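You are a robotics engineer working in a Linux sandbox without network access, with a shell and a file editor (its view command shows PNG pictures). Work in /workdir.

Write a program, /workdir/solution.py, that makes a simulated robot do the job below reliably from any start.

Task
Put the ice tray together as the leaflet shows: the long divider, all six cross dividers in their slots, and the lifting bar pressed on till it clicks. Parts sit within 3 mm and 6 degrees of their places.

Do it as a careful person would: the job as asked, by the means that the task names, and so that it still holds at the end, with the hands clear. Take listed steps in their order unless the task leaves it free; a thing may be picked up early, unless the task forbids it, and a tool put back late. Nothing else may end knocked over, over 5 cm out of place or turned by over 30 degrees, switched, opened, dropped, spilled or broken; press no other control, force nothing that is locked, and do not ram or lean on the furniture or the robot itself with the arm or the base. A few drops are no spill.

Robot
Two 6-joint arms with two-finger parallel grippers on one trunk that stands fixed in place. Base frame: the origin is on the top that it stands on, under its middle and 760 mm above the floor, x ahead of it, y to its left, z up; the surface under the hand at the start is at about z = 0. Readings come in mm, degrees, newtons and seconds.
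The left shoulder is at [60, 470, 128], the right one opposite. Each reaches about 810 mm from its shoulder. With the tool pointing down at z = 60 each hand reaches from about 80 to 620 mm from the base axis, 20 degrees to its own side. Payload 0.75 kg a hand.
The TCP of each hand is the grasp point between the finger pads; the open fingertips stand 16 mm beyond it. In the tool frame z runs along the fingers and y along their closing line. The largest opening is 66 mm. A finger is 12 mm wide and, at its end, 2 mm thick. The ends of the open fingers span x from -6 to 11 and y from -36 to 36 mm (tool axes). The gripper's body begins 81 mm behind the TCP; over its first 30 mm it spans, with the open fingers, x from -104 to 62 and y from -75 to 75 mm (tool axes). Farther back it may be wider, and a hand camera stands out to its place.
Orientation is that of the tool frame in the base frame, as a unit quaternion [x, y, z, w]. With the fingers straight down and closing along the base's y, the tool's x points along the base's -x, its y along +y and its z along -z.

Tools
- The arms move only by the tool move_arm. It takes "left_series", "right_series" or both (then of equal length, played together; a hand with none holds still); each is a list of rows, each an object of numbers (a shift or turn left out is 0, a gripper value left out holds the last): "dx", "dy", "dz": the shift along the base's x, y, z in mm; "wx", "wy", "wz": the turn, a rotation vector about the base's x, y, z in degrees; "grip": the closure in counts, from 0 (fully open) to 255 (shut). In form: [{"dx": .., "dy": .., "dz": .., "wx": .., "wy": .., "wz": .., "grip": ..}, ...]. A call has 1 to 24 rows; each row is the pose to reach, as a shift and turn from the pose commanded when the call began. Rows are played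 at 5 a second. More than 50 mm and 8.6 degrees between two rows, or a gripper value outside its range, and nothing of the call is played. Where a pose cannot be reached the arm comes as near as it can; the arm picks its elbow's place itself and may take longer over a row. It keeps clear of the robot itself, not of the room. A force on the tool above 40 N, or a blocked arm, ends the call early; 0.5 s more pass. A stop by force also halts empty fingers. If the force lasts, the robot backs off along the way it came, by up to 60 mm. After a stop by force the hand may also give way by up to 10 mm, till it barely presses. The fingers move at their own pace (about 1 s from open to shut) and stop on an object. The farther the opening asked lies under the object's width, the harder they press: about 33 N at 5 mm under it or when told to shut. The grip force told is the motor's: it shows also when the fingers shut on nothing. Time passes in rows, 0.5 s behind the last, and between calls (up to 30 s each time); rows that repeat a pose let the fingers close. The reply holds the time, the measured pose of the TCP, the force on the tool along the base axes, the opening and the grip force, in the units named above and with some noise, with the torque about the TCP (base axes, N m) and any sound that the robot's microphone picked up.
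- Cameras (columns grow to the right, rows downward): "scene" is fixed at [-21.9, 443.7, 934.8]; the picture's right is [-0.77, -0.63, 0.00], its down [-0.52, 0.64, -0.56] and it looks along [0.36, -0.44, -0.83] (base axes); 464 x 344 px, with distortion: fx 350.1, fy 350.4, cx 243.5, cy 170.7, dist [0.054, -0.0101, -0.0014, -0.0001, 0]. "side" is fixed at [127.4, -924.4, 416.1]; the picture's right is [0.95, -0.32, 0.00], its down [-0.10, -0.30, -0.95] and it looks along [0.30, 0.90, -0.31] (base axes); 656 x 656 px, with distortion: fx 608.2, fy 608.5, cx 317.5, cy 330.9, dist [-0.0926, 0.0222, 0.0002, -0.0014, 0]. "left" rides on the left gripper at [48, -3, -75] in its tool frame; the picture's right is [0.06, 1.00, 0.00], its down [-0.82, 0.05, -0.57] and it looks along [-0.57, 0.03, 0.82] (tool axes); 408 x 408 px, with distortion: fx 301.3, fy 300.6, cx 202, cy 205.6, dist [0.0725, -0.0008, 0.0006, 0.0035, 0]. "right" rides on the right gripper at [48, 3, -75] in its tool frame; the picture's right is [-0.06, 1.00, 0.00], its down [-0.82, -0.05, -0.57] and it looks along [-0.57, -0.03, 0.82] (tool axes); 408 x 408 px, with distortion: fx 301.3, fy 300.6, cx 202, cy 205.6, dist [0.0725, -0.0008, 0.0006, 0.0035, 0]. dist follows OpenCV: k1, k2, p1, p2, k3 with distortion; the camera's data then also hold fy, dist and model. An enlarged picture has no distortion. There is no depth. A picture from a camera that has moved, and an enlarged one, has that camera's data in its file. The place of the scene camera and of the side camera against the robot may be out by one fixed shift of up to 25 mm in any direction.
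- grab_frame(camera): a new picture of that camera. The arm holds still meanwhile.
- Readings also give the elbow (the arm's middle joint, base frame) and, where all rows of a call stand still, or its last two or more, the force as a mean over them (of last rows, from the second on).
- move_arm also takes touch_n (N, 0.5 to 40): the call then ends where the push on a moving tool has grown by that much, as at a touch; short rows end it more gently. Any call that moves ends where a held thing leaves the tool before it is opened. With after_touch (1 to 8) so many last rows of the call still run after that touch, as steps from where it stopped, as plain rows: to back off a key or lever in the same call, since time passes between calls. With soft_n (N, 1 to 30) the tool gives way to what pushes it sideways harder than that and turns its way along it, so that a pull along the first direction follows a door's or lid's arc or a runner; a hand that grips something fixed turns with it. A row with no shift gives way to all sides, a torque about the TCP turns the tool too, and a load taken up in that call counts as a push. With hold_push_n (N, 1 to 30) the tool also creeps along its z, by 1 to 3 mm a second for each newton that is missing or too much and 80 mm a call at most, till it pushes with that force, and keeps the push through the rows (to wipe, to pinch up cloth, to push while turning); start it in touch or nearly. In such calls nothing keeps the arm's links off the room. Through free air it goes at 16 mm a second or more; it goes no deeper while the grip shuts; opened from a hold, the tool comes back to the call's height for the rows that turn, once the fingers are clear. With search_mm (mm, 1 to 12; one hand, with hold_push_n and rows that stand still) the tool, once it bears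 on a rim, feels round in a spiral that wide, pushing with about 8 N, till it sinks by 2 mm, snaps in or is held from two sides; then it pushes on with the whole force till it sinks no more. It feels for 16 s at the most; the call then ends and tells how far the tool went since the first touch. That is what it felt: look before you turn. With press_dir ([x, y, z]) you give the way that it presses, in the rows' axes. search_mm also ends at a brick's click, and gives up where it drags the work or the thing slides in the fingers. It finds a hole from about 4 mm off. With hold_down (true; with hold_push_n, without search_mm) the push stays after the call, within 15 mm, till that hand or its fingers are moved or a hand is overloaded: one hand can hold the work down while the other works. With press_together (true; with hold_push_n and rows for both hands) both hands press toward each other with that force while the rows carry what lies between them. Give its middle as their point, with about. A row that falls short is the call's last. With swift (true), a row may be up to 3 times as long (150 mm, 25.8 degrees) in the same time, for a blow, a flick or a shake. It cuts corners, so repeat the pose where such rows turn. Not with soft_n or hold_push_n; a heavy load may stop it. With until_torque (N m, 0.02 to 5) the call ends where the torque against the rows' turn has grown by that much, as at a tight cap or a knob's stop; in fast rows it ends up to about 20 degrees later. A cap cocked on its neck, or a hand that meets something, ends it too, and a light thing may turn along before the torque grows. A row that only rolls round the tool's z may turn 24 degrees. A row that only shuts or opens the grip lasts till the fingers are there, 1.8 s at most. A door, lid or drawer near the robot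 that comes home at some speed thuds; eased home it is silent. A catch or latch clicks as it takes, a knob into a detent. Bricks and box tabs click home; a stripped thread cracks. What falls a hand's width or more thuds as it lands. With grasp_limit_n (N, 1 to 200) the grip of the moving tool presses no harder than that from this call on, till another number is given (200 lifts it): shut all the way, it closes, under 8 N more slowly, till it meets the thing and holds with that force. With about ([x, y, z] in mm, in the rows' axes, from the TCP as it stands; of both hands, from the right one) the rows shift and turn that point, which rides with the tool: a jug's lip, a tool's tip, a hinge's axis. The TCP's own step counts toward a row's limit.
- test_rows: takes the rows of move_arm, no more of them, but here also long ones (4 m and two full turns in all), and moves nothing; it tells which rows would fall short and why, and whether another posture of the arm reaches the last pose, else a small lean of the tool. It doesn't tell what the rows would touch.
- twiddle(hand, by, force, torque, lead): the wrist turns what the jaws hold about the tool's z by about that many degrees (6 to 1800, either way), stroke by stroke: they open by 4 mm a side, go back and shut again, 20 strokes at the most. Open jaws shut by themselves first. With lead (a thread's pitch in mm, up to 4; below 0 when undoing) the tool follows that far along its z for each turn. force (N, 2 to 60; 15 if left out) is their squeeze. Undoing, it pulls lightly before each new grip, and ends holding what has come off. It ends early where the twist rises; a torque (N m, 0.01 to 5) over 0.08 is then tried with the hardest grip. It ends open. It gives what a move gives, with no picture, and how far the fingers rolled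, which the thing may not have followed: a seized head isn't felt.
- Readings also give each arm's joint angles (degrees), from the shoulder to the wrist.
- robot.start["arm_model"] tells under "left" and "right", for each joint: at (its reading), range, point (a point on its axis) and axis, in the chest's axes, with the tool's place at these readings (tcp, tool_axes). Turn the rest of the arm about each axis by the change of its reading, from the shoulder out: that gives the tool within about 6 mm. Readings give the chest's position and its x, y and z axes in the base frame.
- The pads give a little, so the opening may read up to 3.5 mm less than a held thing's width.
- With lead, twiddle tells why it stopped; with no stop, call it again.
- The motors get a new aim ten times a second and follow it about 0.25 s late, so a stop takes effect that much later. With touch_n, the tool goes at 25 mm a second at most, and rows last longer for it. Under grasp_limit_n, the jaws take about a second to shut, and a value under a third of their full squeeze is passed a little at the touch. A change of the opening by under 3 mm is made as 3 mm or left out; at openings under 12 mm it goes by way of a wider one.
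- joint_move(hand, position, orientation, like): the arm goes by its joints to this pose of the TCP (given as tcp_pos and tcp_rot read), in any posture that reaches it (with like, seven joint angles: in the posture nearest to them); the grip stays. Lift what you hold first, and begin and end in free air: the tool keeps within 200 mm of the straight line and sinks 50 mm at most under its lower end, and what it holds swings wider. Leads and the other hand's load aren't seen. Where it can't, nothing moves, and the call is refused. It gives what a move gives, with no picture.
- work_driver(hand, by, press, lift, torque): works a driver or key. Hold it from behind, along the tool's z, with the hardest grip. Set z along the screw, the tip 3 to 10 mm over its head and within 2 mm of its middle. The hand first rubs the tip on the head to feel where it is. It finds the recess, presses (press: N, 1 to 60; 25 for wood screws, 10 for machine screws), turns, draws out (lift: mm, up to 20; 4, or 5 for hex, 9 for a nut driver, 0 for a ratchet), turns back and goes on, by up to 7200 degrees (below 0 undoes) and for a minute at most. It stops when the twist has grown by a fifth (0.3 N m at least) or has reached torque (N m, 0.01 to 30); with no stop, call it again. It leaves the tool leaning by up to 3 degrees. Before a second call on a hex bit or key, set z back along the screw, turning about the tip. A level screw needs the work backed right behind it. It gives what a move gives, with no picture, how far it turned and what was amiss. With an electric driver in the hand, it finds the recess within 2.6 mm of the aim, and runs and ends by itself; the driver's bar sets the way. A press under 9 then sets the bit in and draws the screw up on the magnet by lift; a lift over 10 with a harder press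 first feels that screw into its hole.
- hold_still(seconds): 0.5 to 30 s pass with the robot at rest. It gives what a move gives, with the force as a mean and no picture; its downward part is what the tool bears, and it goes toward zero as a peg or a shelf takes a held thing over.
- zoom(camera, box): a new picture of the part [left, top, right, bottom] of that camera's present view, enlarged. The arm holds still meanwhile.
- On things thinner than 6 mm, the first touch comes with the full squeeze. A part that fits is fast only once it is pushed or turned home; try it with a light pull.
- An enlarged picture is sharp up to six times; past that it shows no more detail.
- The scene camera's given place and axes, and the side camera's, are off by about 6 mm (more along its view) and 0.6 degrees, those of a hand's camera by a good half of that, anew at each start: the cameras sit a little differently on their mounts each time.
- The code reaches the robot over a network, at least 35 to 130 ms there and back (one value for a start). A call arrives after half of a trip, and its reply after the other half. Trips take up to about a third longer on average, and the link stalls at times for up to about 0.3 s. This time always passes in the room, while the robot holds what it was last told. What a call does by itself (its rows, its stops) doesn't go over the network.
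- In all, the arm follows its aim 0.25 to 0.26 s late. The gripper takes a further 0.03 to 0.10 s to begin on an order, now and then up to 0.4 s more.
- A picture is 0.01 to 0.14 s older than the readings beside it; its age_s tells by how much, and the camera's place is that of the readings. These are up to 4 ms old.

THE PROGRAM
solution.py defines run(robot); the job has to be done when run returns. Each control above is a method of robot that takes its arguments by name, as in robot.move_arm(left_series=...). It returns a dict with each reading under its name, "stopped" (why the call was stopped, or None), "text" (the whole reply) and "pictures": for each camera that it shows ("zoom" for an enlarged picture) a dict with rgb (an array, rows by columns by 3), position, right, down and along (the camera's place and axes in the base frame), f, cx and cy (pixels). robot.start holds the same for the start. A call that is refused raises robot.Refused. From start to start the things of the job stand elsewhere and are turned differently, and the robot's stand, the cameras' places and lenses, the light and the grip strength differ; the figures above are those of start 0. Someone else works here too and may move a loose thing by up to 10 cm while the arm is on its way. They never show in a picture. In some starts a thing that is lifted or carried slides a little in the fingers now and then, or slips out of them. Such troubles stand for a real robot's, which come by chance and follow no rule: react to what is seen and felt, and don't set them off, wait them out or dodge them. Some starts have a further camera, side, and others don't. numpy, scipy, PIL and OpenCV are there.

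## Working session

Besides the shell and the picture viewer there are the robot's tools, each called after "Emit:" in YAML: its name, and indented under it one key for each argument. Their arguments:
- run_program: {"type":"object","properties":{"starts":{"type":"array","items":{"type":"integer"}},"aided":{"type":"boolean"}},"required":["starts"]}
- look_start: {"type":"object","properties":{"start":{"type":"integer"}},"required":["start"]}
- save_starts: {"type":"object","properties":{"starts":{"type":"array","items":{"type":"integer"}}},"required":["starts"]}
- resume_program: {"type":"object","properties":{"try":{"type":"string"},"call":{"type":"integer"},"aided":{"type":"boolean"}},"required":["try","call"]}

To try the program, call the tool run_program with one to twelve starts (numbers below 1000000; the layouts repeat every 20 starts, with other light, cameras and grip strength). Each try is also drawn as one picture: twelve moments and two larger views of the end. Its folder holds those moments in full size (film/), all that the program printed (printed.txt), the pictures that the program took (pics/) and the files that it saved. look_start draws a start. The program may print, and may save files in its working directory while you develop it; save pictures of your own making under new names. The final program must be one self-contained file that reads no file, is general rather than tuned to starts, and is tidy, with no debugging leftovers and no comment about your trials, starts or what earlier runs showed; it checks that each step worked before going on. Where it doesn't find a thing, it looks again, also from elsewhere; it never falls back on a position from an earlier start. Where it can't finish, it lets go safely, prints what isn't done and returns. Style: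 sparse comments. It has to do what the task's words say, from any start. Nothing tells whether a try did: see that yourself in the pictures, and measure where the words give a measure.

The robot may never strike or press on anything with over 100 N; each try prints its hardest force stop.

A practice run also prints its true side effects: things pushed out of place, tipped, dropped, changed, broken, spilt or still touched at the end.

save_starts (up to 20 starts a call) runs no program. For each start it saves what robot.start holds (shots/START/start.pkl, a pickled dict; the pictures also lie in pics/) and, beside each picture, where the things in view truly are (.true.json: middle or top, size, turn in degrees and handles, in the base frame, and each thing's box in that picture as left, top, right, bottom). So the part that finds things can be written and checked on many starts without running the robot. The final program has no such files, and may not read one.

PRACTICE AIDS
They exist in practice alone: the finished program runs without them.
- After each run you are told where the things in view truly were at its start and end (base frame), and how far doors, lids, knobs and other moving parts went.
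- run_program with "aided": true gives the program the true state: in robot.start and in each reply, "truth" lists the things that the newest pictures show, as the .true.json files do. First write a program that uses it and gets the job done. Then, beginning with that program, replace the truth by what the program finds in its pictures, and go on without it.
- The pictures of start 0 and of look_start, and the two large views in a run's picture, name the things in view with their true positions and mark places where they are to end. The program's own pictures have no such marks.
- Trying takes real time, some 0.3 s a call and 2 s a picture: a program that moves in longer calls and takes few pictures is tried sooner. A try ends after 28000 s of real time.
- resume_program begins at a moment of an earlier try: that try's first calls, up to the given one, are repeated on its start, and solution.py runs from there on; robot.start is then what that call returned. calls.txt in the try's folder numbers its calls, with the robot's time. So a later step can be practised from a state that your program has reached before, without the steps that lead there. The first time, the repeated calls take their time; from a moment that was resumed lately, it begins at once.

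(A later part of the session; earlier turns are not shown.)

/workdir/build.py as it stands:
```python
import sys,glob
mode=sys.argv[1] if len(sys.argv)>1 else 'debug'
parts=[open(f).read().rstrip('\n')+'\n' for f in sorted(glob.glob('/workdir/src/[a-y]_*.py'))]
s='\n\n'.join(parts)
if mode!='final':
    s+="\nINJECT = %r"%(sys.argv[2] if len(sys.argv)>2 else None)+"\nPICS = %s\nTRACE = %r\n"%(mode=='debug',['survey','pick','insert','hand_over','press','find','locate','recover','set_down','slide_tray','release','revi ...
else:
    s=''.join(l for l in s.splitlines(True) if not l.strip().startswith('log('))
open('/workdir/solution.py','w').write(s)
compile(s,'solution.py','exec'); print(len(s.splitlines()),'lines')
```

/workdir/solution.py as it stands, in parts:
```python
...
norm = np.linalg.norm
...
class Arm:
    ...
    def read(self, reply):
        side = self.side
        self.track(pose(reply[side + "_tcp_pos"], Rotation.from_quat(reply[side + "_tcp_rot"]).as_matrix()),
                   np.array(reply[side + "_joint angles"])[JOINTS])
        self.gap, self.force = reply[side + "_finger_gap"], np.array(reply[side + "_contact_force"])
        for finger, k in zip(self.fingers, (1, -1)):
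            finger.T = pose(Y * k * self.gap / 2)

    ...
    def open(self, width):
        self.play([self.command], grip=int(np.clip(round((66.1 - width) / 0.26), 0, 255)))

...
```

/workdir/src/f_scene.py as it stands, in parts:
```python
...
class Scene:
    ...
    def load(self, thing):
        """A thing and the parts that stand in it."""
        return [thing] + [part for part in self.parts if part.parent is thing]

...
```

View /workdir/runs/045_start166/film.png

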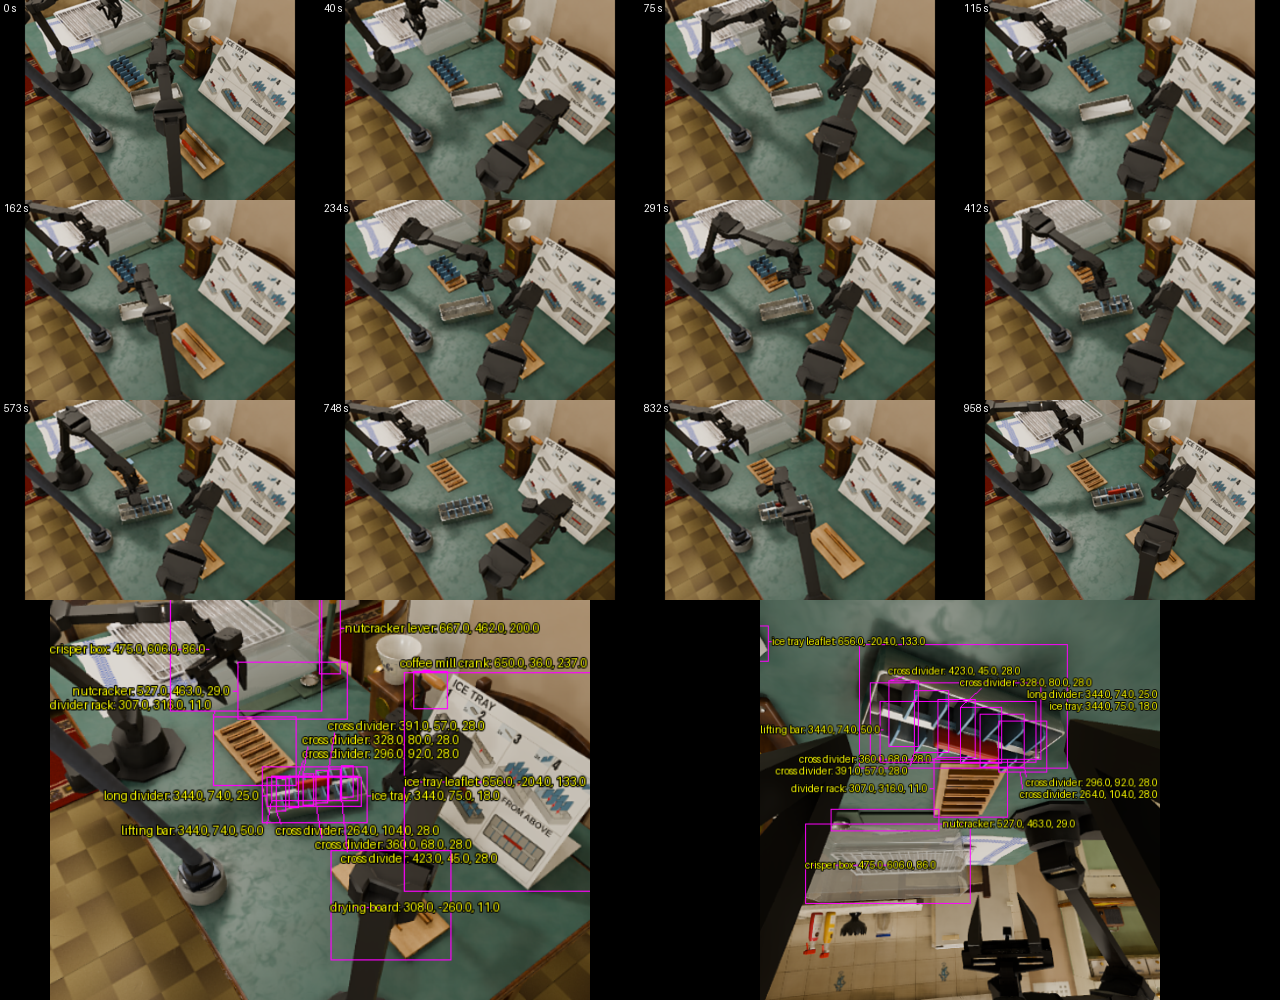

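```bash
cd /workdir && ls runs/046_start179 runs/046_start179/film; head -c 1500 runs/046_start179/calls.txt; echo; cat runs/046_start179/printed.txt; ls runs/046_start179/pics | head -5; ls runs/046_start179/pics | wc -l
```

```text
runs/046_start179:
calls.txt
film
film.png
pics
printed.txt
solution.py

runs/046_start179/film:
00_0s.png
01_34s.png
02_63s.png
03_98s.png
04_146s.png
05_182s.png
06_257s.png
07_325s.png
08_454s.png
09_629s.png
10_698s.png
11_795s.png
1 0.9 s joint_move
2 1.1 s zoom
3 2.2 s joint_move
4 2.4 s zoom
5 5.8 s move_arm
6 6.7 s move_arm
7 6.8 s zoom
8 10.0 s move_arm
9 10.9 s move_arm
10 11.1 s zoom
11 15.8 s move_arm
12 16.6 s move_arm
13 16.8 s zoom
14 21.1 s move_arm
15 21.9 s move_arm
16 22.1 s zoom
17 27.6 s move_arm
18 27.7 s zoom
19 34.0 s move_arm
20 35.2 s move_arm
21 35.4 s zoom
22 46.7 s move_arm
23 46.9 s zoom
24 49.0 s move_arm
25 52.3 s move_arm
26 54.4 s move_arm
27 55.8 s move_arm
28 57.9 s move_arm
29 58.0 s zoom
30 58.2 s zoom
31 61.0 s move_arm
32 61.1 s zoom
33 61.3 s zoom
34 63.2 s move_arm
35 64.5 s move_arm
36 65.8 s move_arm
37 66.8 s move_arm
38 68.3 s move_arm
39 69.4 s move_arm
40 71.0 s move_arm
41 73.3 s move_arm
42 73.5 s zoom
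43 77.3 s move_arm
44 77.5 s zoom
45 79.2 s move_arm
46 82.5 s move_arm
47 82.7 s zoom
48 85.4 s move_arm
49 86.5 s move_arm
50 87.6 s move_arm
51 87.7 s zoom
52 89.8 s move_arm
53 89.9 s zoom
54 92.0 s move_arm
55 93.1 s move_arm
56 94.6 s move_arm
57 95.6 s move_arm
58 96.7 s move_arm
59 98.2 s move_arm
60 99.7 s move_arm
61 99.8 s zoom
62 103.8 s move_arm
63 105.3 s move_arm
64 106.4 s move_arm
65 107.5 s move_arm
66 108.5 s move_arm
67 108.7 s zoom
68 108.9 s zoom
69 111.4 s zoom
70 113.2 s move_arm
71 113.3 s zoom
72 113.5 s zoom
73 120.9 s move_arm
74 121.8 s move_arm
75 121.9 s zoom
76 122.1 s zoom
77 125.5 s move_arm
78 125.7 s zoom
79 125.8 s zoom
80 129.2 s move_arm
81 130.7 s move_arm
82 132.0 s move_arm
83 132.2 s zoom
84 132.3 s zoom
85 136.9 s mo
Trying again: the right hand met something.
The ice tray is assembled.
000_left.json
000_left.png
000_right.json
000_right.png
000_scene.json
352
```

View /workdir/runs/046_start179/film.png

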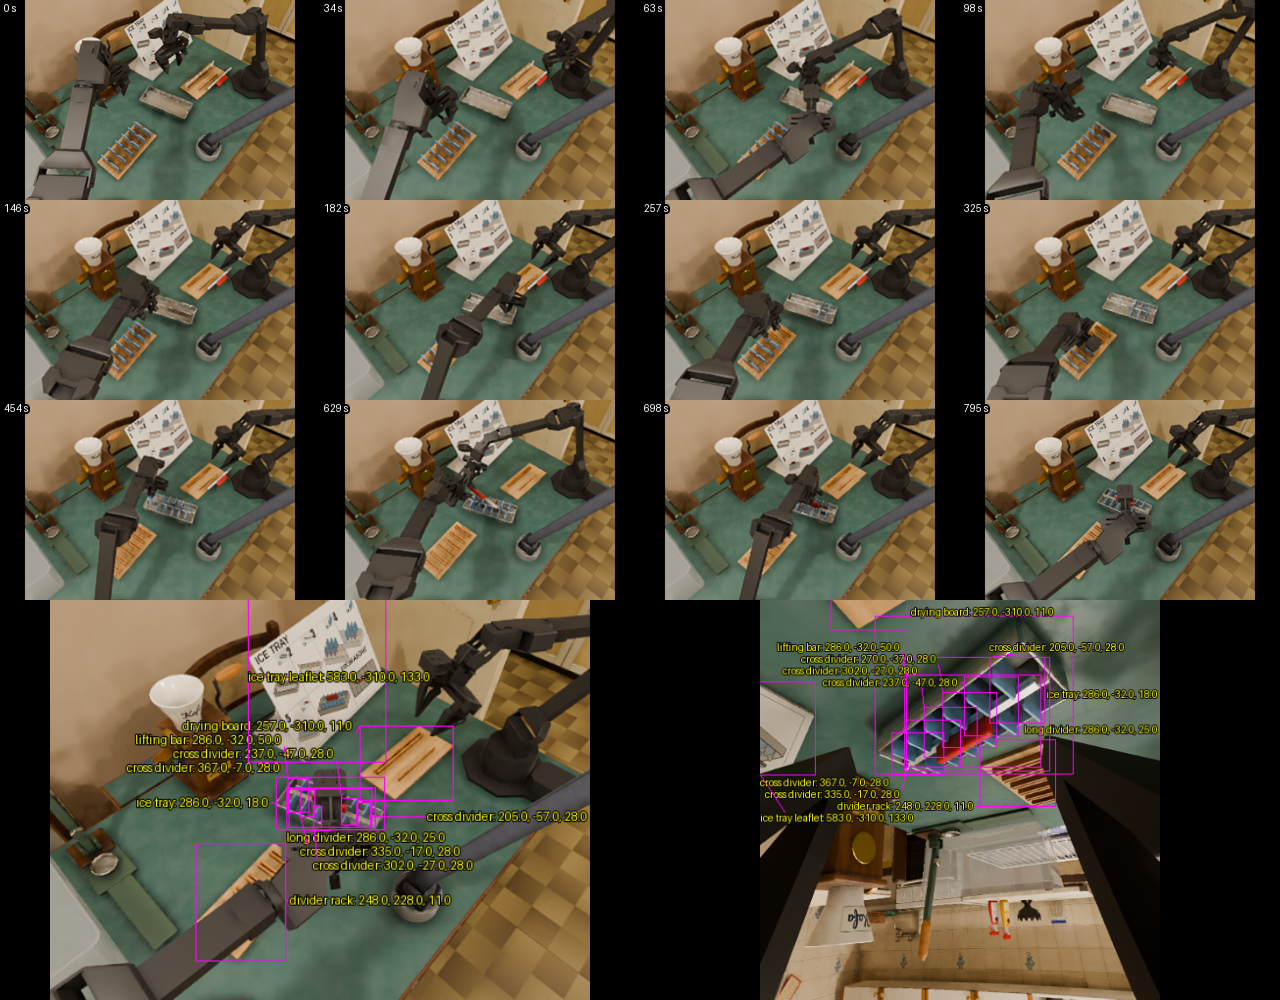

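```bash
cd /workdir && cp solution.py old/solution_final_b.py && python3 build.py nopics
```

```text
2059 lines
```

Emit:
run_program:
  starts: [179]

```text
start 179: the program ran to its end; ended at 705 s after 437 calls; force stops 0; side effects: none; picture: runs/047_start179/film.png
truly, at the start (base frame, mm): ice tray middle [291.0, -47.0, 18.0], turned 17.0 degrees; long divider middle [288.0, -310.0, 31.0], turned -90.0 degrees; cross divider middle [236.0, 325.0, 34.0], turned 7.0 degrees; cross divider middle [241.0, 287.0, 34.0], turned 7.0 degrees; cross divider middle [245.0, 249.0, 34.0], turned 7.0 degrees; cross divider middle [250.0, 212.0, 34.0], turned 7.0 degrees; cross divider middle [254.0, 174.0, 34.0], turned 7.0 degrees; cross divider middle [259.0, 136.0, 34.0], turned 7.0 degrees; lifting bar middle [188.0, -371.0, 12.0], turned -90.0 degrees; divider rack middle [247.0, 230.0, 11.0], turned -83.0 degrees; coffee mill crank middle [600.0, -14.0, 237.0], turned to 0.0 degrees (shut 0.0, open 360.0); drying board middle [258.0, -310.0, 11.0], turned -90.0 degrees; ice tray leaflet middle [583.0, -310.0, 133.0], turned -82.0 degrees; nutcracker lever middle [617.0, 412.0, 200.0], turned to 100.0 degrees (shut 0.0, open 100.0); nutcracker middle [477.0, 412.0, 29.0], turned -90.0 degrees
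truly, at the end (base frame, mm): ice tray middle [287.0, -36.0, 18.0], turned 17.0 degrees; long divider middle [287.0, -36.0, 25.0], turned -163.0 degrees; cross divider middle [368.0, -11.0, 28.0], turned 107.0 degrees; cross divider middle [335.0, -21.0, 28.0], turned 107.0 degrees; cross divider middle [303.0, -31.0, 28.0], turned 107.0 degrees; cross divider middle [270.0, -41.0, 28.0], turned -73.0 degrees; cross divider middle [238.0, -51.0, 28.0], turned -73.0 degrees; cross divider middle [205.0, -61.0, 28.0], turned -73.0 degrees; lifting bar middle [287.0, -36.0, 50.0], turned -163.0 degrees; drying board middle [258.0, -310.0, 11.0], turned -90.0 degrees; divider rack middle [248.0, 230.0, 11.0], turned -83.0 degrees; ice tray leaflet middle [583.0, -310.0, 133.0], turned -82.0 degrees
truly, parts that move: coffee mill crank turns from 0 (shut) to 360 (open) degrees: 0 at the start, 0 to 0 on the way, 0 at the end; nutcracker lever turns from 0 (shut) to 100 (open) degrees: 100 at the start, 100 to 100 on the way, 100 at the end
The ice tray is assembled.
```

```bash
cd /workdir && cp old/solution_final_b.py solution.py; python3 - <<'E'
for r in ('046','047'):
    L=[l.split() for l in open(f'runs/{r}_start179/calls.txt')]
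    s=''.join({'zoom':'z','move_arm':'m','joint_move':'J'}[l[3]] for l in L)
    for k in range(0,len(s),100): print(r,k,L[k][1],s[k:k+100])
E
grep -v '^\[.*\] m[0-9]' runs/047_start179/log.txt | tail -42; ls runs/046_start179/pics | tail -110 | grep png | tr '\n' ' '
```

```text
046 0 0.9 JzJzmmzmmzmmzmmzmzmmzmzmmmmmzzmzzmmmmmmmmzmzmmzmmmzmzmmmmmmmzmmmmmzzzmzzmmzzmzzmmmzzmmmmmmzmmmzmzmmm
046 100 159.9 mmmmzmmmmzzzmmmmzzmmzzmzzmmmzzmmzmzmzmmmmmmmzmmzzzmmzzmmzzmzzmmmzzmmzmzmzmmmmmmmzmmzzzmmmzzmmzzmzzmm
046 200 303.2 mzzmmzmmmzmzmmmmmmmzmmzzzmmmmzzmmzzmzzmmmzzmmzmzmzmmmmmmmzmmzzzmmzzmmzzmzzmmmzzmmzmzmzmmmmmmmzmmmmzz
046 300 457.3 zmmmmmzzmmzzmzzmmmzzmmzzzzmmzmzmmzmmmmzmzmzmmmmmmmzmmzmmzmzmmzmmzmzmmzmmmmmmmmmzmzmmzmmzmzmmmmmmmmmz
046 400 646.4 mmmmmmmmzzzmmmmzzmmmmmzzmzzmzzmzzmzzmmmmmmmmmmmmmzzmmzzzzzmmmzzmmmmzzmmmmmmmmzmzmmm
047 0 0.9 JzJzmmzmmzmmzmmzmzmmzmzmmmmmzzmmzzmmmmmmmmzmzmmzmzmzmmmmmmmmmzmmzzzmmmmmzzmmzzmzzmmmzzmmmmmmzmzmzmmm
047 100 159.5 mmmmzmmmmzzzmmzzmmzzmzzmmmzzmmzmmmzmzmmmmmmmzmmzzzmmmmmzzmmzzmzzmmmzzmmzmzmzmmmmmmmmmzmmzzzmzzmmzzmz
047 200 297.4 zmmmzzmmzmzmzmmmmmmmzmmzzzmmmmmzzmmzzmzzmmmzzmmzmzmzmmmmmmmzmmzzzmzzmmzzmzzmmmzzmmzmzmzmmmmmmmzmmmmm
047 300 450.2 zzzmmmmmzzmmzzmzzmmmzzmmzzzzmmzmzmmzmmmmzmmzmzmmmmmmmzmzmmzmzmzmmmmmmmmmzmmmzzzmmzzmzzmzzmzzmmmmmmmm
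047 400 639.4 mmmmzzmmzzzzzmmmmmzzmzzmmmmmmmmzmzmmm
[349 553.9] at grasp [-0.7 -0.6  0.5 -0.1 -0.2 -0. ]
[351 556.0] gap 9.1 10
[354 559.0] in hand [ 2.2  0.2 -0.  -1.4  0.2  0.9]
[354 559.0] > hand_over lifting bar
[356 563.6] in hand [ 0.  -0.6  0.1 -1.8  0.3  0.9]
[366 577.4] at grasp [-0.3 -0.7 -0.4  0.1 -0.2  0.2]
[368 579.7] gap 11.0 12.0
[373 588.5] in hand [ 0.2 -0.2  0.3 -0.2  0.2  0.6]
[373 588.5] > insert lifting bar
[378 595.2] error [ 0.9  0.5 37.9  0.5  0.6 -0.1] [-1.6 -0.   0.6 -0.1  0.6  0.6]
[383 601.7] error [-0.8 -0.7 25.9 -0.5 -0.  -0.1] [-2.  -0.1  0.6 -0.4  0.6  0.5]
[386 609.8] error [-1.8 -0.5 10.9  0.3  0.1 -0.2] [-3.3 -0.1  0.4 -0.1  0.7  0.4]
[389 619.1] error [-1.  -1.1  2.4  0.3 -0.2  0.3] [-3.9 -0.1  0.6  0.2  0.3  0.3]
[392 624.7] error [-0.8 -0.7  0.3 -0.2 -0.3  0.1] [-3.9 -0.   0.3  0.4 -0.   0.2]
[392 624.7] > press left
[393 630.6] press 10 [ 0.6 -1.8  7.3] 0.5 
[394 631.7] press 15 [ 0.9 -0.5 10.1] 0.6 
[395 632.8] press 20 [-0.8 -0.2 12.7] 0.5 
[396 633.8] press 25 [-0.4  0.8 15.7] 0.6 
[397 634.9] FORCE left [-0.1  0.2 17.5] [267.4 -29.6  65.9]
[397 634.9] press 30 [-0.1  0.2 17.5] 0.9 
[398 636.0] FORCE left [-0.7  2.  19.7] [267.5 -29.7  65.8]
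[398 636.0] press 35 [-0.7  2.  19.7] 0.9 
[399 637.0] FORCE left [-1.2  4.4 22.2] [267.6 -30.1  65.5]
[399 637.0] press 40 [-1.2  4.4 22.2] 1.1 
[400 638.1] FORCE left [-2.8  4.1 23.9] [268.3 -31.4  64.2]
[400 638.1] SOUND heard: snap
[400 638.1] press 45 [-2.8  4.1 23.9] 2.3 snap
[401 639.4] > release lifting bar
[406 643.7] seated (True, array([-0.8, -0.1, -0.7, -0.6,  0. ,  0. ]))
[406 643.7] > review
[412 654.4] seated (True, array([0.2, 0.4, 0. , 0.8, 0.5, 0.2])) (True, array([-0.7, -0.2,  0.1, -0.9, -0.1,  0.1])) (True, array([-0.8,  0.2,  0. , -0.4, -0.2,  0.3])) (True, array([-0.5,  0.1,  0.2, -0.4, -0.1,  0.2])) (True, array([0.3, 0.4, 0.1, 0.7, 0.1, 0.2])) (True, array([ 0.2,  0.3, -0.1,  0.3,  0.1,  0.1])) (True, array([ 0.1,  0.1, -0.3, -0.1,  0. , -0. ])) (True, array([-0.8, -0.2, -0.4, -1.1, -0.2, -0. ]))
[413 654.4] > slide_tray 
[427 687.7] gap 2.7 3
[428 689.0] behind [ 0.4 -0.5  0. ] [-4.3 -4.2 -0.6]
[434 698.4] > withdraw
[437 705.1] tray [288.9 -39.1   0.1] 16.3
[437 705.1] rack [254.  225.5   0.1] -83.4
[437 705.1] board [ 258.1 -312.    -0.1] -90.9
[437 705.1] left offsets [ 0.3 -0.2  0.4  1.5 -3.2 -0.8]
[437 705.1] right offsets [-0.1 -0.  -0.1 -0.6  0.5  0.8]
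[437 705.1] cpu 197.869894857
358_zoom.png 362_zoom.png 363_zoom.png 366_zoom.png 367_zoom.png 368_zoom.png 369_zoom.png 373_zoom.png 375_zoom.png 378_zoom.png 384_zoom.png 386_zoom.png 388_zoom.png 396_zoom.png 399_zoom.png 403_zoom.png 405_zoom.png 408_zoom.png 411_zoom.png 413_zoom.png 417_zoom.png 427_zoom.png 429_zoom.png 432_zoom.png 435_zoom.png 437_zoom.png 448_zoom.png 457_zoom.png 458_zoom.png 459_zoom.png 465_zoom.png 466_zoom.png 472_zoom.png 473_zoom.png 475_zoom.png 476_zoom.png 478_zoom.png 479_zoom.png 482_zoom.png 483_zoom.png 485_zoom.png 486_zoom.png 500_zoom.png 501_zoom.png 505_zoom.png 506_zoom.png 507_zoom.png 508_zoom.png 509_zoom.png 513_zoom.png 514_zoom.png 519_zoom.png 520_zoom.png 530_zoom.png 532_zoom.png 
```

```bash
cd /workdir && sed -n 334,382p runs/046_start179/calls.txt | tr '\n' ';'; python3 - <<'E'
import cv2,glob,numpy as np,json
fs=sorted(glob.glob('/workdir/runs/046_start179/pics/*_zoom.png'))
fs=[f for f in fs if 378<=int(f.split('/')[-1][:3])<=429]
ims=[]
for f in fs:
    im=cv2.resize(cv2.imread(f),(330,330)); j=json.load(open(f[:-4]+'.json'))
    cv2.putText(im,f.split('/')[-1][:3]+' '+str(np.round(j['position']).astype(int).tolist()),(4,16),0,0.5,(0,255,255),1); ims.append(im)
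while len(ims)%4: ims.append(np.zeros_like(ims[0]))
cv2.imwrite('/tmp/m.png',np.vstack([np.hstack(ims[k:k+4]) for k in range(0,len(ims),4)]))
E
```

```text
334 524.1 s zoom;335 532.9 s move_arm;336 538.0 s move_arm;337 539.5 s move_arm;338 541.0 s move_arm;339 541.1 s zoom;340 544.0 s move_arm;341 544.1 s zoom;342 546.0 s move_arm;343 546.2 s zoom;344 547.7 s move_arm;345 548.8 s move_arm;346 549.9 s move_arm;347 551.8 s move_arm;348 554.6 s move_arm;349 557.1 s move_arm;350 558.4 s move_arm;351 558.5 s zoom;352 563.2 s move_arm;353 564.1 s move_arm;354 564.2 s zoom;355 567.3 s move_arm;356 568.2 s move_arm;357 568.4 s zoom;358 574.3 s move_arm;359 574.4 s zoom;360 580.4 s move_arm;361 581.3 s move_arm;362 581.4 s zoom;363 589.1 s move_arm;364 594.1 s move_arm;365 594.3 s zoom;366 597.1 s move_arm;367 597.3 s zoom;368 598.8 s move_arm;369 599.9 s move_arm;370 600.0 s zoom;371 601.7 s move_arm;372 602.8 s move_arm;373 603.9 s move_arm;374 605.0 s move_arm;375 606.3 s move_arm;376 607.3 s move_arm;377 608.4 s move_arm;378 609.9 s move_arm;379 611.3 s move_arm;380 611.5 s zoom;381 615.9 s move_arm;382 616.0 s zoom;
```

View /tmp/m.png

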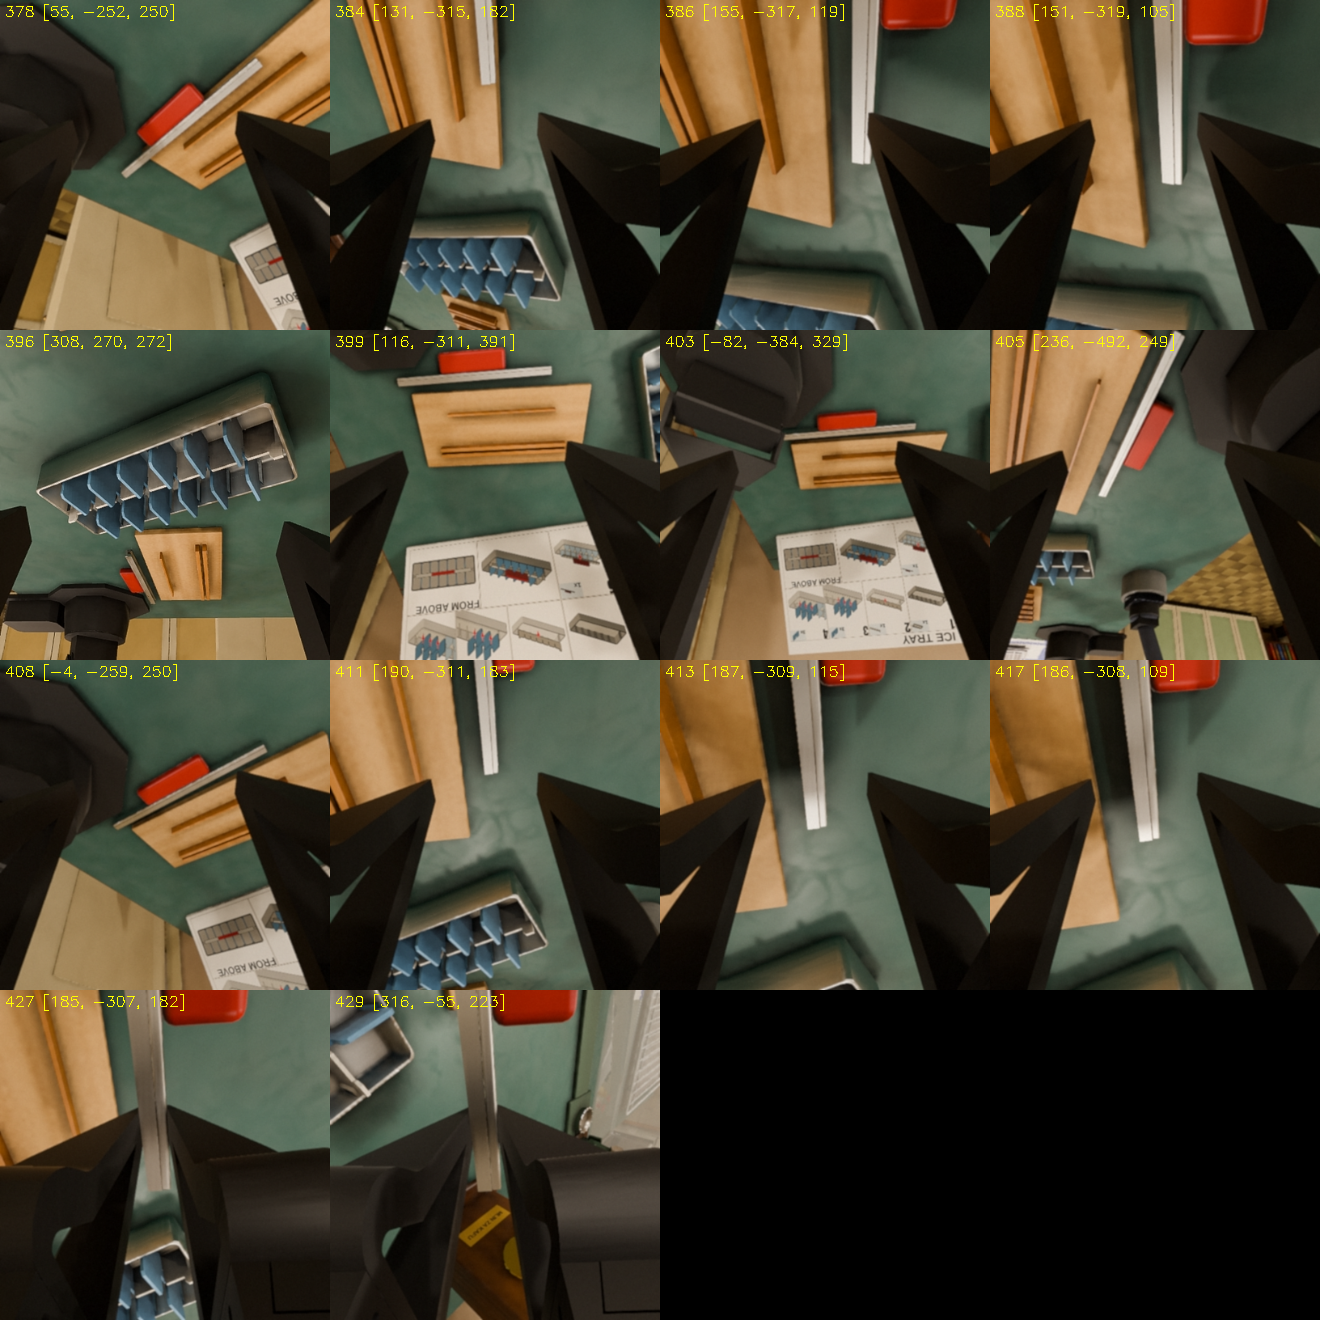

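```bash
cd /workdir && python3 build.py final && cmp solution.py runs/046_start179/solution.py && echo "final file restored" && cat > exp/ends.py <<'E'
import numpy as np,sys
def check(text):
    for line in text.strip().splitlines():
        name,rest=line.split(':'); P=np.array([[float(v) for v in p.split(',')] for p in rest.split(';')])
        a=np.radians(P[0,2]); R=np.array([[np.cos(a),np.sin(a)],[-np.sin(a),np.cos(a)]])
        L=(P[1:,:2]-P[0,:2])@R.T; yaw=P[1:,2]-P[0,2]
        order=np.argsort(L[1:7,0]); L[1:7]=L[1:7][order]; L[1:7,0]-=(np.arange(6)-2.5)*34; yaw[1:7]-=90
        print(name,'worst offset %.1f mm, worst turn %.0f deg'%(np.linalg.norm(L,axis=1).max(),np.abs((yaw+90)%180-90).max()))
check(sys.stdin.read())
E
python3 exp/ends.py <<'E'
160:314,23,-85;315,23,-85;307,108,5;310,74,5;313,40,5;316,5,5;319,-28,-175;322,-62,-175;315,23,-85
161:271,-20,-97;272,-19,-97;282,65,173;278,31,173;274,-3,-8;269,-36,-7;265,-70,-7;261,-104,-7;272,-19,-97
162:300,-4,-99;300,-4,-99;313,80,171;308,46,171;303,12,-9;297,-21,-9;292,-55,-9;286,-88,-9;300,-4,-99
163:337,-37,3;337,-36,-177;422,-32,93;388,-34,93;355,-35,-87;320,-38,-87;286,-39,-87;252,-41,-87;337,-36,-177
164:332,-9,-58;332,-9,-58;288,63,32;306,34,32;323,6,-148;341,-23,-148;359,-52,-148;377,-81,-148;332,-9,-58
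165:336,-5,-133;336,-5,-133;394,57,137;371,32,137;348,8,-43;324,-17,-43;301,-42,-43;278,-67,-43;336,-5,-133
166:344,75,159;344,74,-21;296,92,70;264,104,69;328,80,70;360,68,69;391,57,-111;423,45,-111;344,74,-21
167:354,-30,-34;354,-30,-34;284,18,56;312,-1,56;340,-20,-124;368,-40,-124;397,-59,-124;425,-78,-124;354,-30,-34
168:354,-46,151;354,-46,-29;428,-87,61;399,-71,61;369,-54,-119;339,-38,-119;309,-21,-119;279,-5,-119;354,-46,151
169:247,-19,-90;247,-19,-90;247,66,-180;247,32,-180;247,-2,-180;247,-36,0;247,-70,0;247,-104,0;247,-19,-90
170:345,-42,-25;346,-42,-25;422,-79,65;392,-64,65;361,-50,65;330,-35,-115;299,-21,-115;269,-6,-115;346,-42,-25
171:324,8,-24;324,8,-24;246,43,66;278,29,66;309,15,66;340,1,-114;371,-12,-114;402,-26,-114;324,8,-24
172:315,-27,73;315,-26,-107;340,55,163;330,23,163;320,-10,163;310,-43,-17;300,-75,-17;290,-108,-17;315,-26,-107
173:339,-20,-10;339,-20,-10;423,-35,80;389,-29,79;356,-23,-100;322,-17,-100;289,-11,-101;255,-5,-100;339,-20,170
174:336,8,157;337,8,-23;258,41,67;290,28,67;321,14,-113;353,1,-113;384,-12,-113;415,-25,-113;337,8,157
175:350,1,-23;350,1,157;428,-32,67;397,-19,67;366,-5,-113;334,8,-113;303,21,-113;272,35,-113;350,1,157
176:340,-18,174;340,-18,-6;425,-27,84;391,-24,84;357,-20,-96;323,-16,-96;289,-12,-96;256,-9,-96;340,-18,174
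177:349,-17,87;350,-17,-93;354,68,177;352,34,177;350,0,177;348,-34,-4;346,-68,-4;344,-102,-4;350,-17,-93
178:306,2,-90;306,1,-90;306,87,180;306,53,180;306,19,0;306,-16,0;306,-49,0;305,-83,-1;306,1,-90
179:286,-32,17;286,-32,-163;367,-7,107;335,-17,107;302,-27,107;270,-37,-73;237,-47,-73;205,-57,-73;286,-32,-163
E
```

```text
1817 lines
final file restored
160 worst offset 1.2 mm, worst turn 0 deg
161 worst offset 1.4 mm, worst turn 1 deg
162 worst offset 0.9 mm, worst turn 0 deg
163 worst offset 1.5 mm, worst turn 0 deg
164 worst offset 1.1 mm, worst turn 0 deg
165 worst offset 0.7 mm, worst turn 0 deg
166 worst offset 1.6 mm, worst turn 1 deg
167 worst offset 0.9 mm, worst turn 0 deg
168 worst offset 0.7 mm, worst turn 0 deg
169 worst offset 0.0 mm, worst turn 0 deg
170 worst offset 1.1 mm, worst turn 0 deg
171 worst offset 0.8 mm, worst turn 0 deg
172 worst offset 1.2 mm, worst turn 0 deg
173 worst offset 0.4 mm, worst turn 1 deg
174 worst offset 1.4 mm, worst turn 0 deg
175 worst offset 0.8 mm, worst turn 0 deg
176 worst offset 0.7 mm, worst turn 0 deg
177 worst offset 1.0 mm, worst turn 1 deg
178 worst offset 1.0 mm, worst turn 1 deg
179 worst offset 0.3 mm, worst turn 0 deg
```

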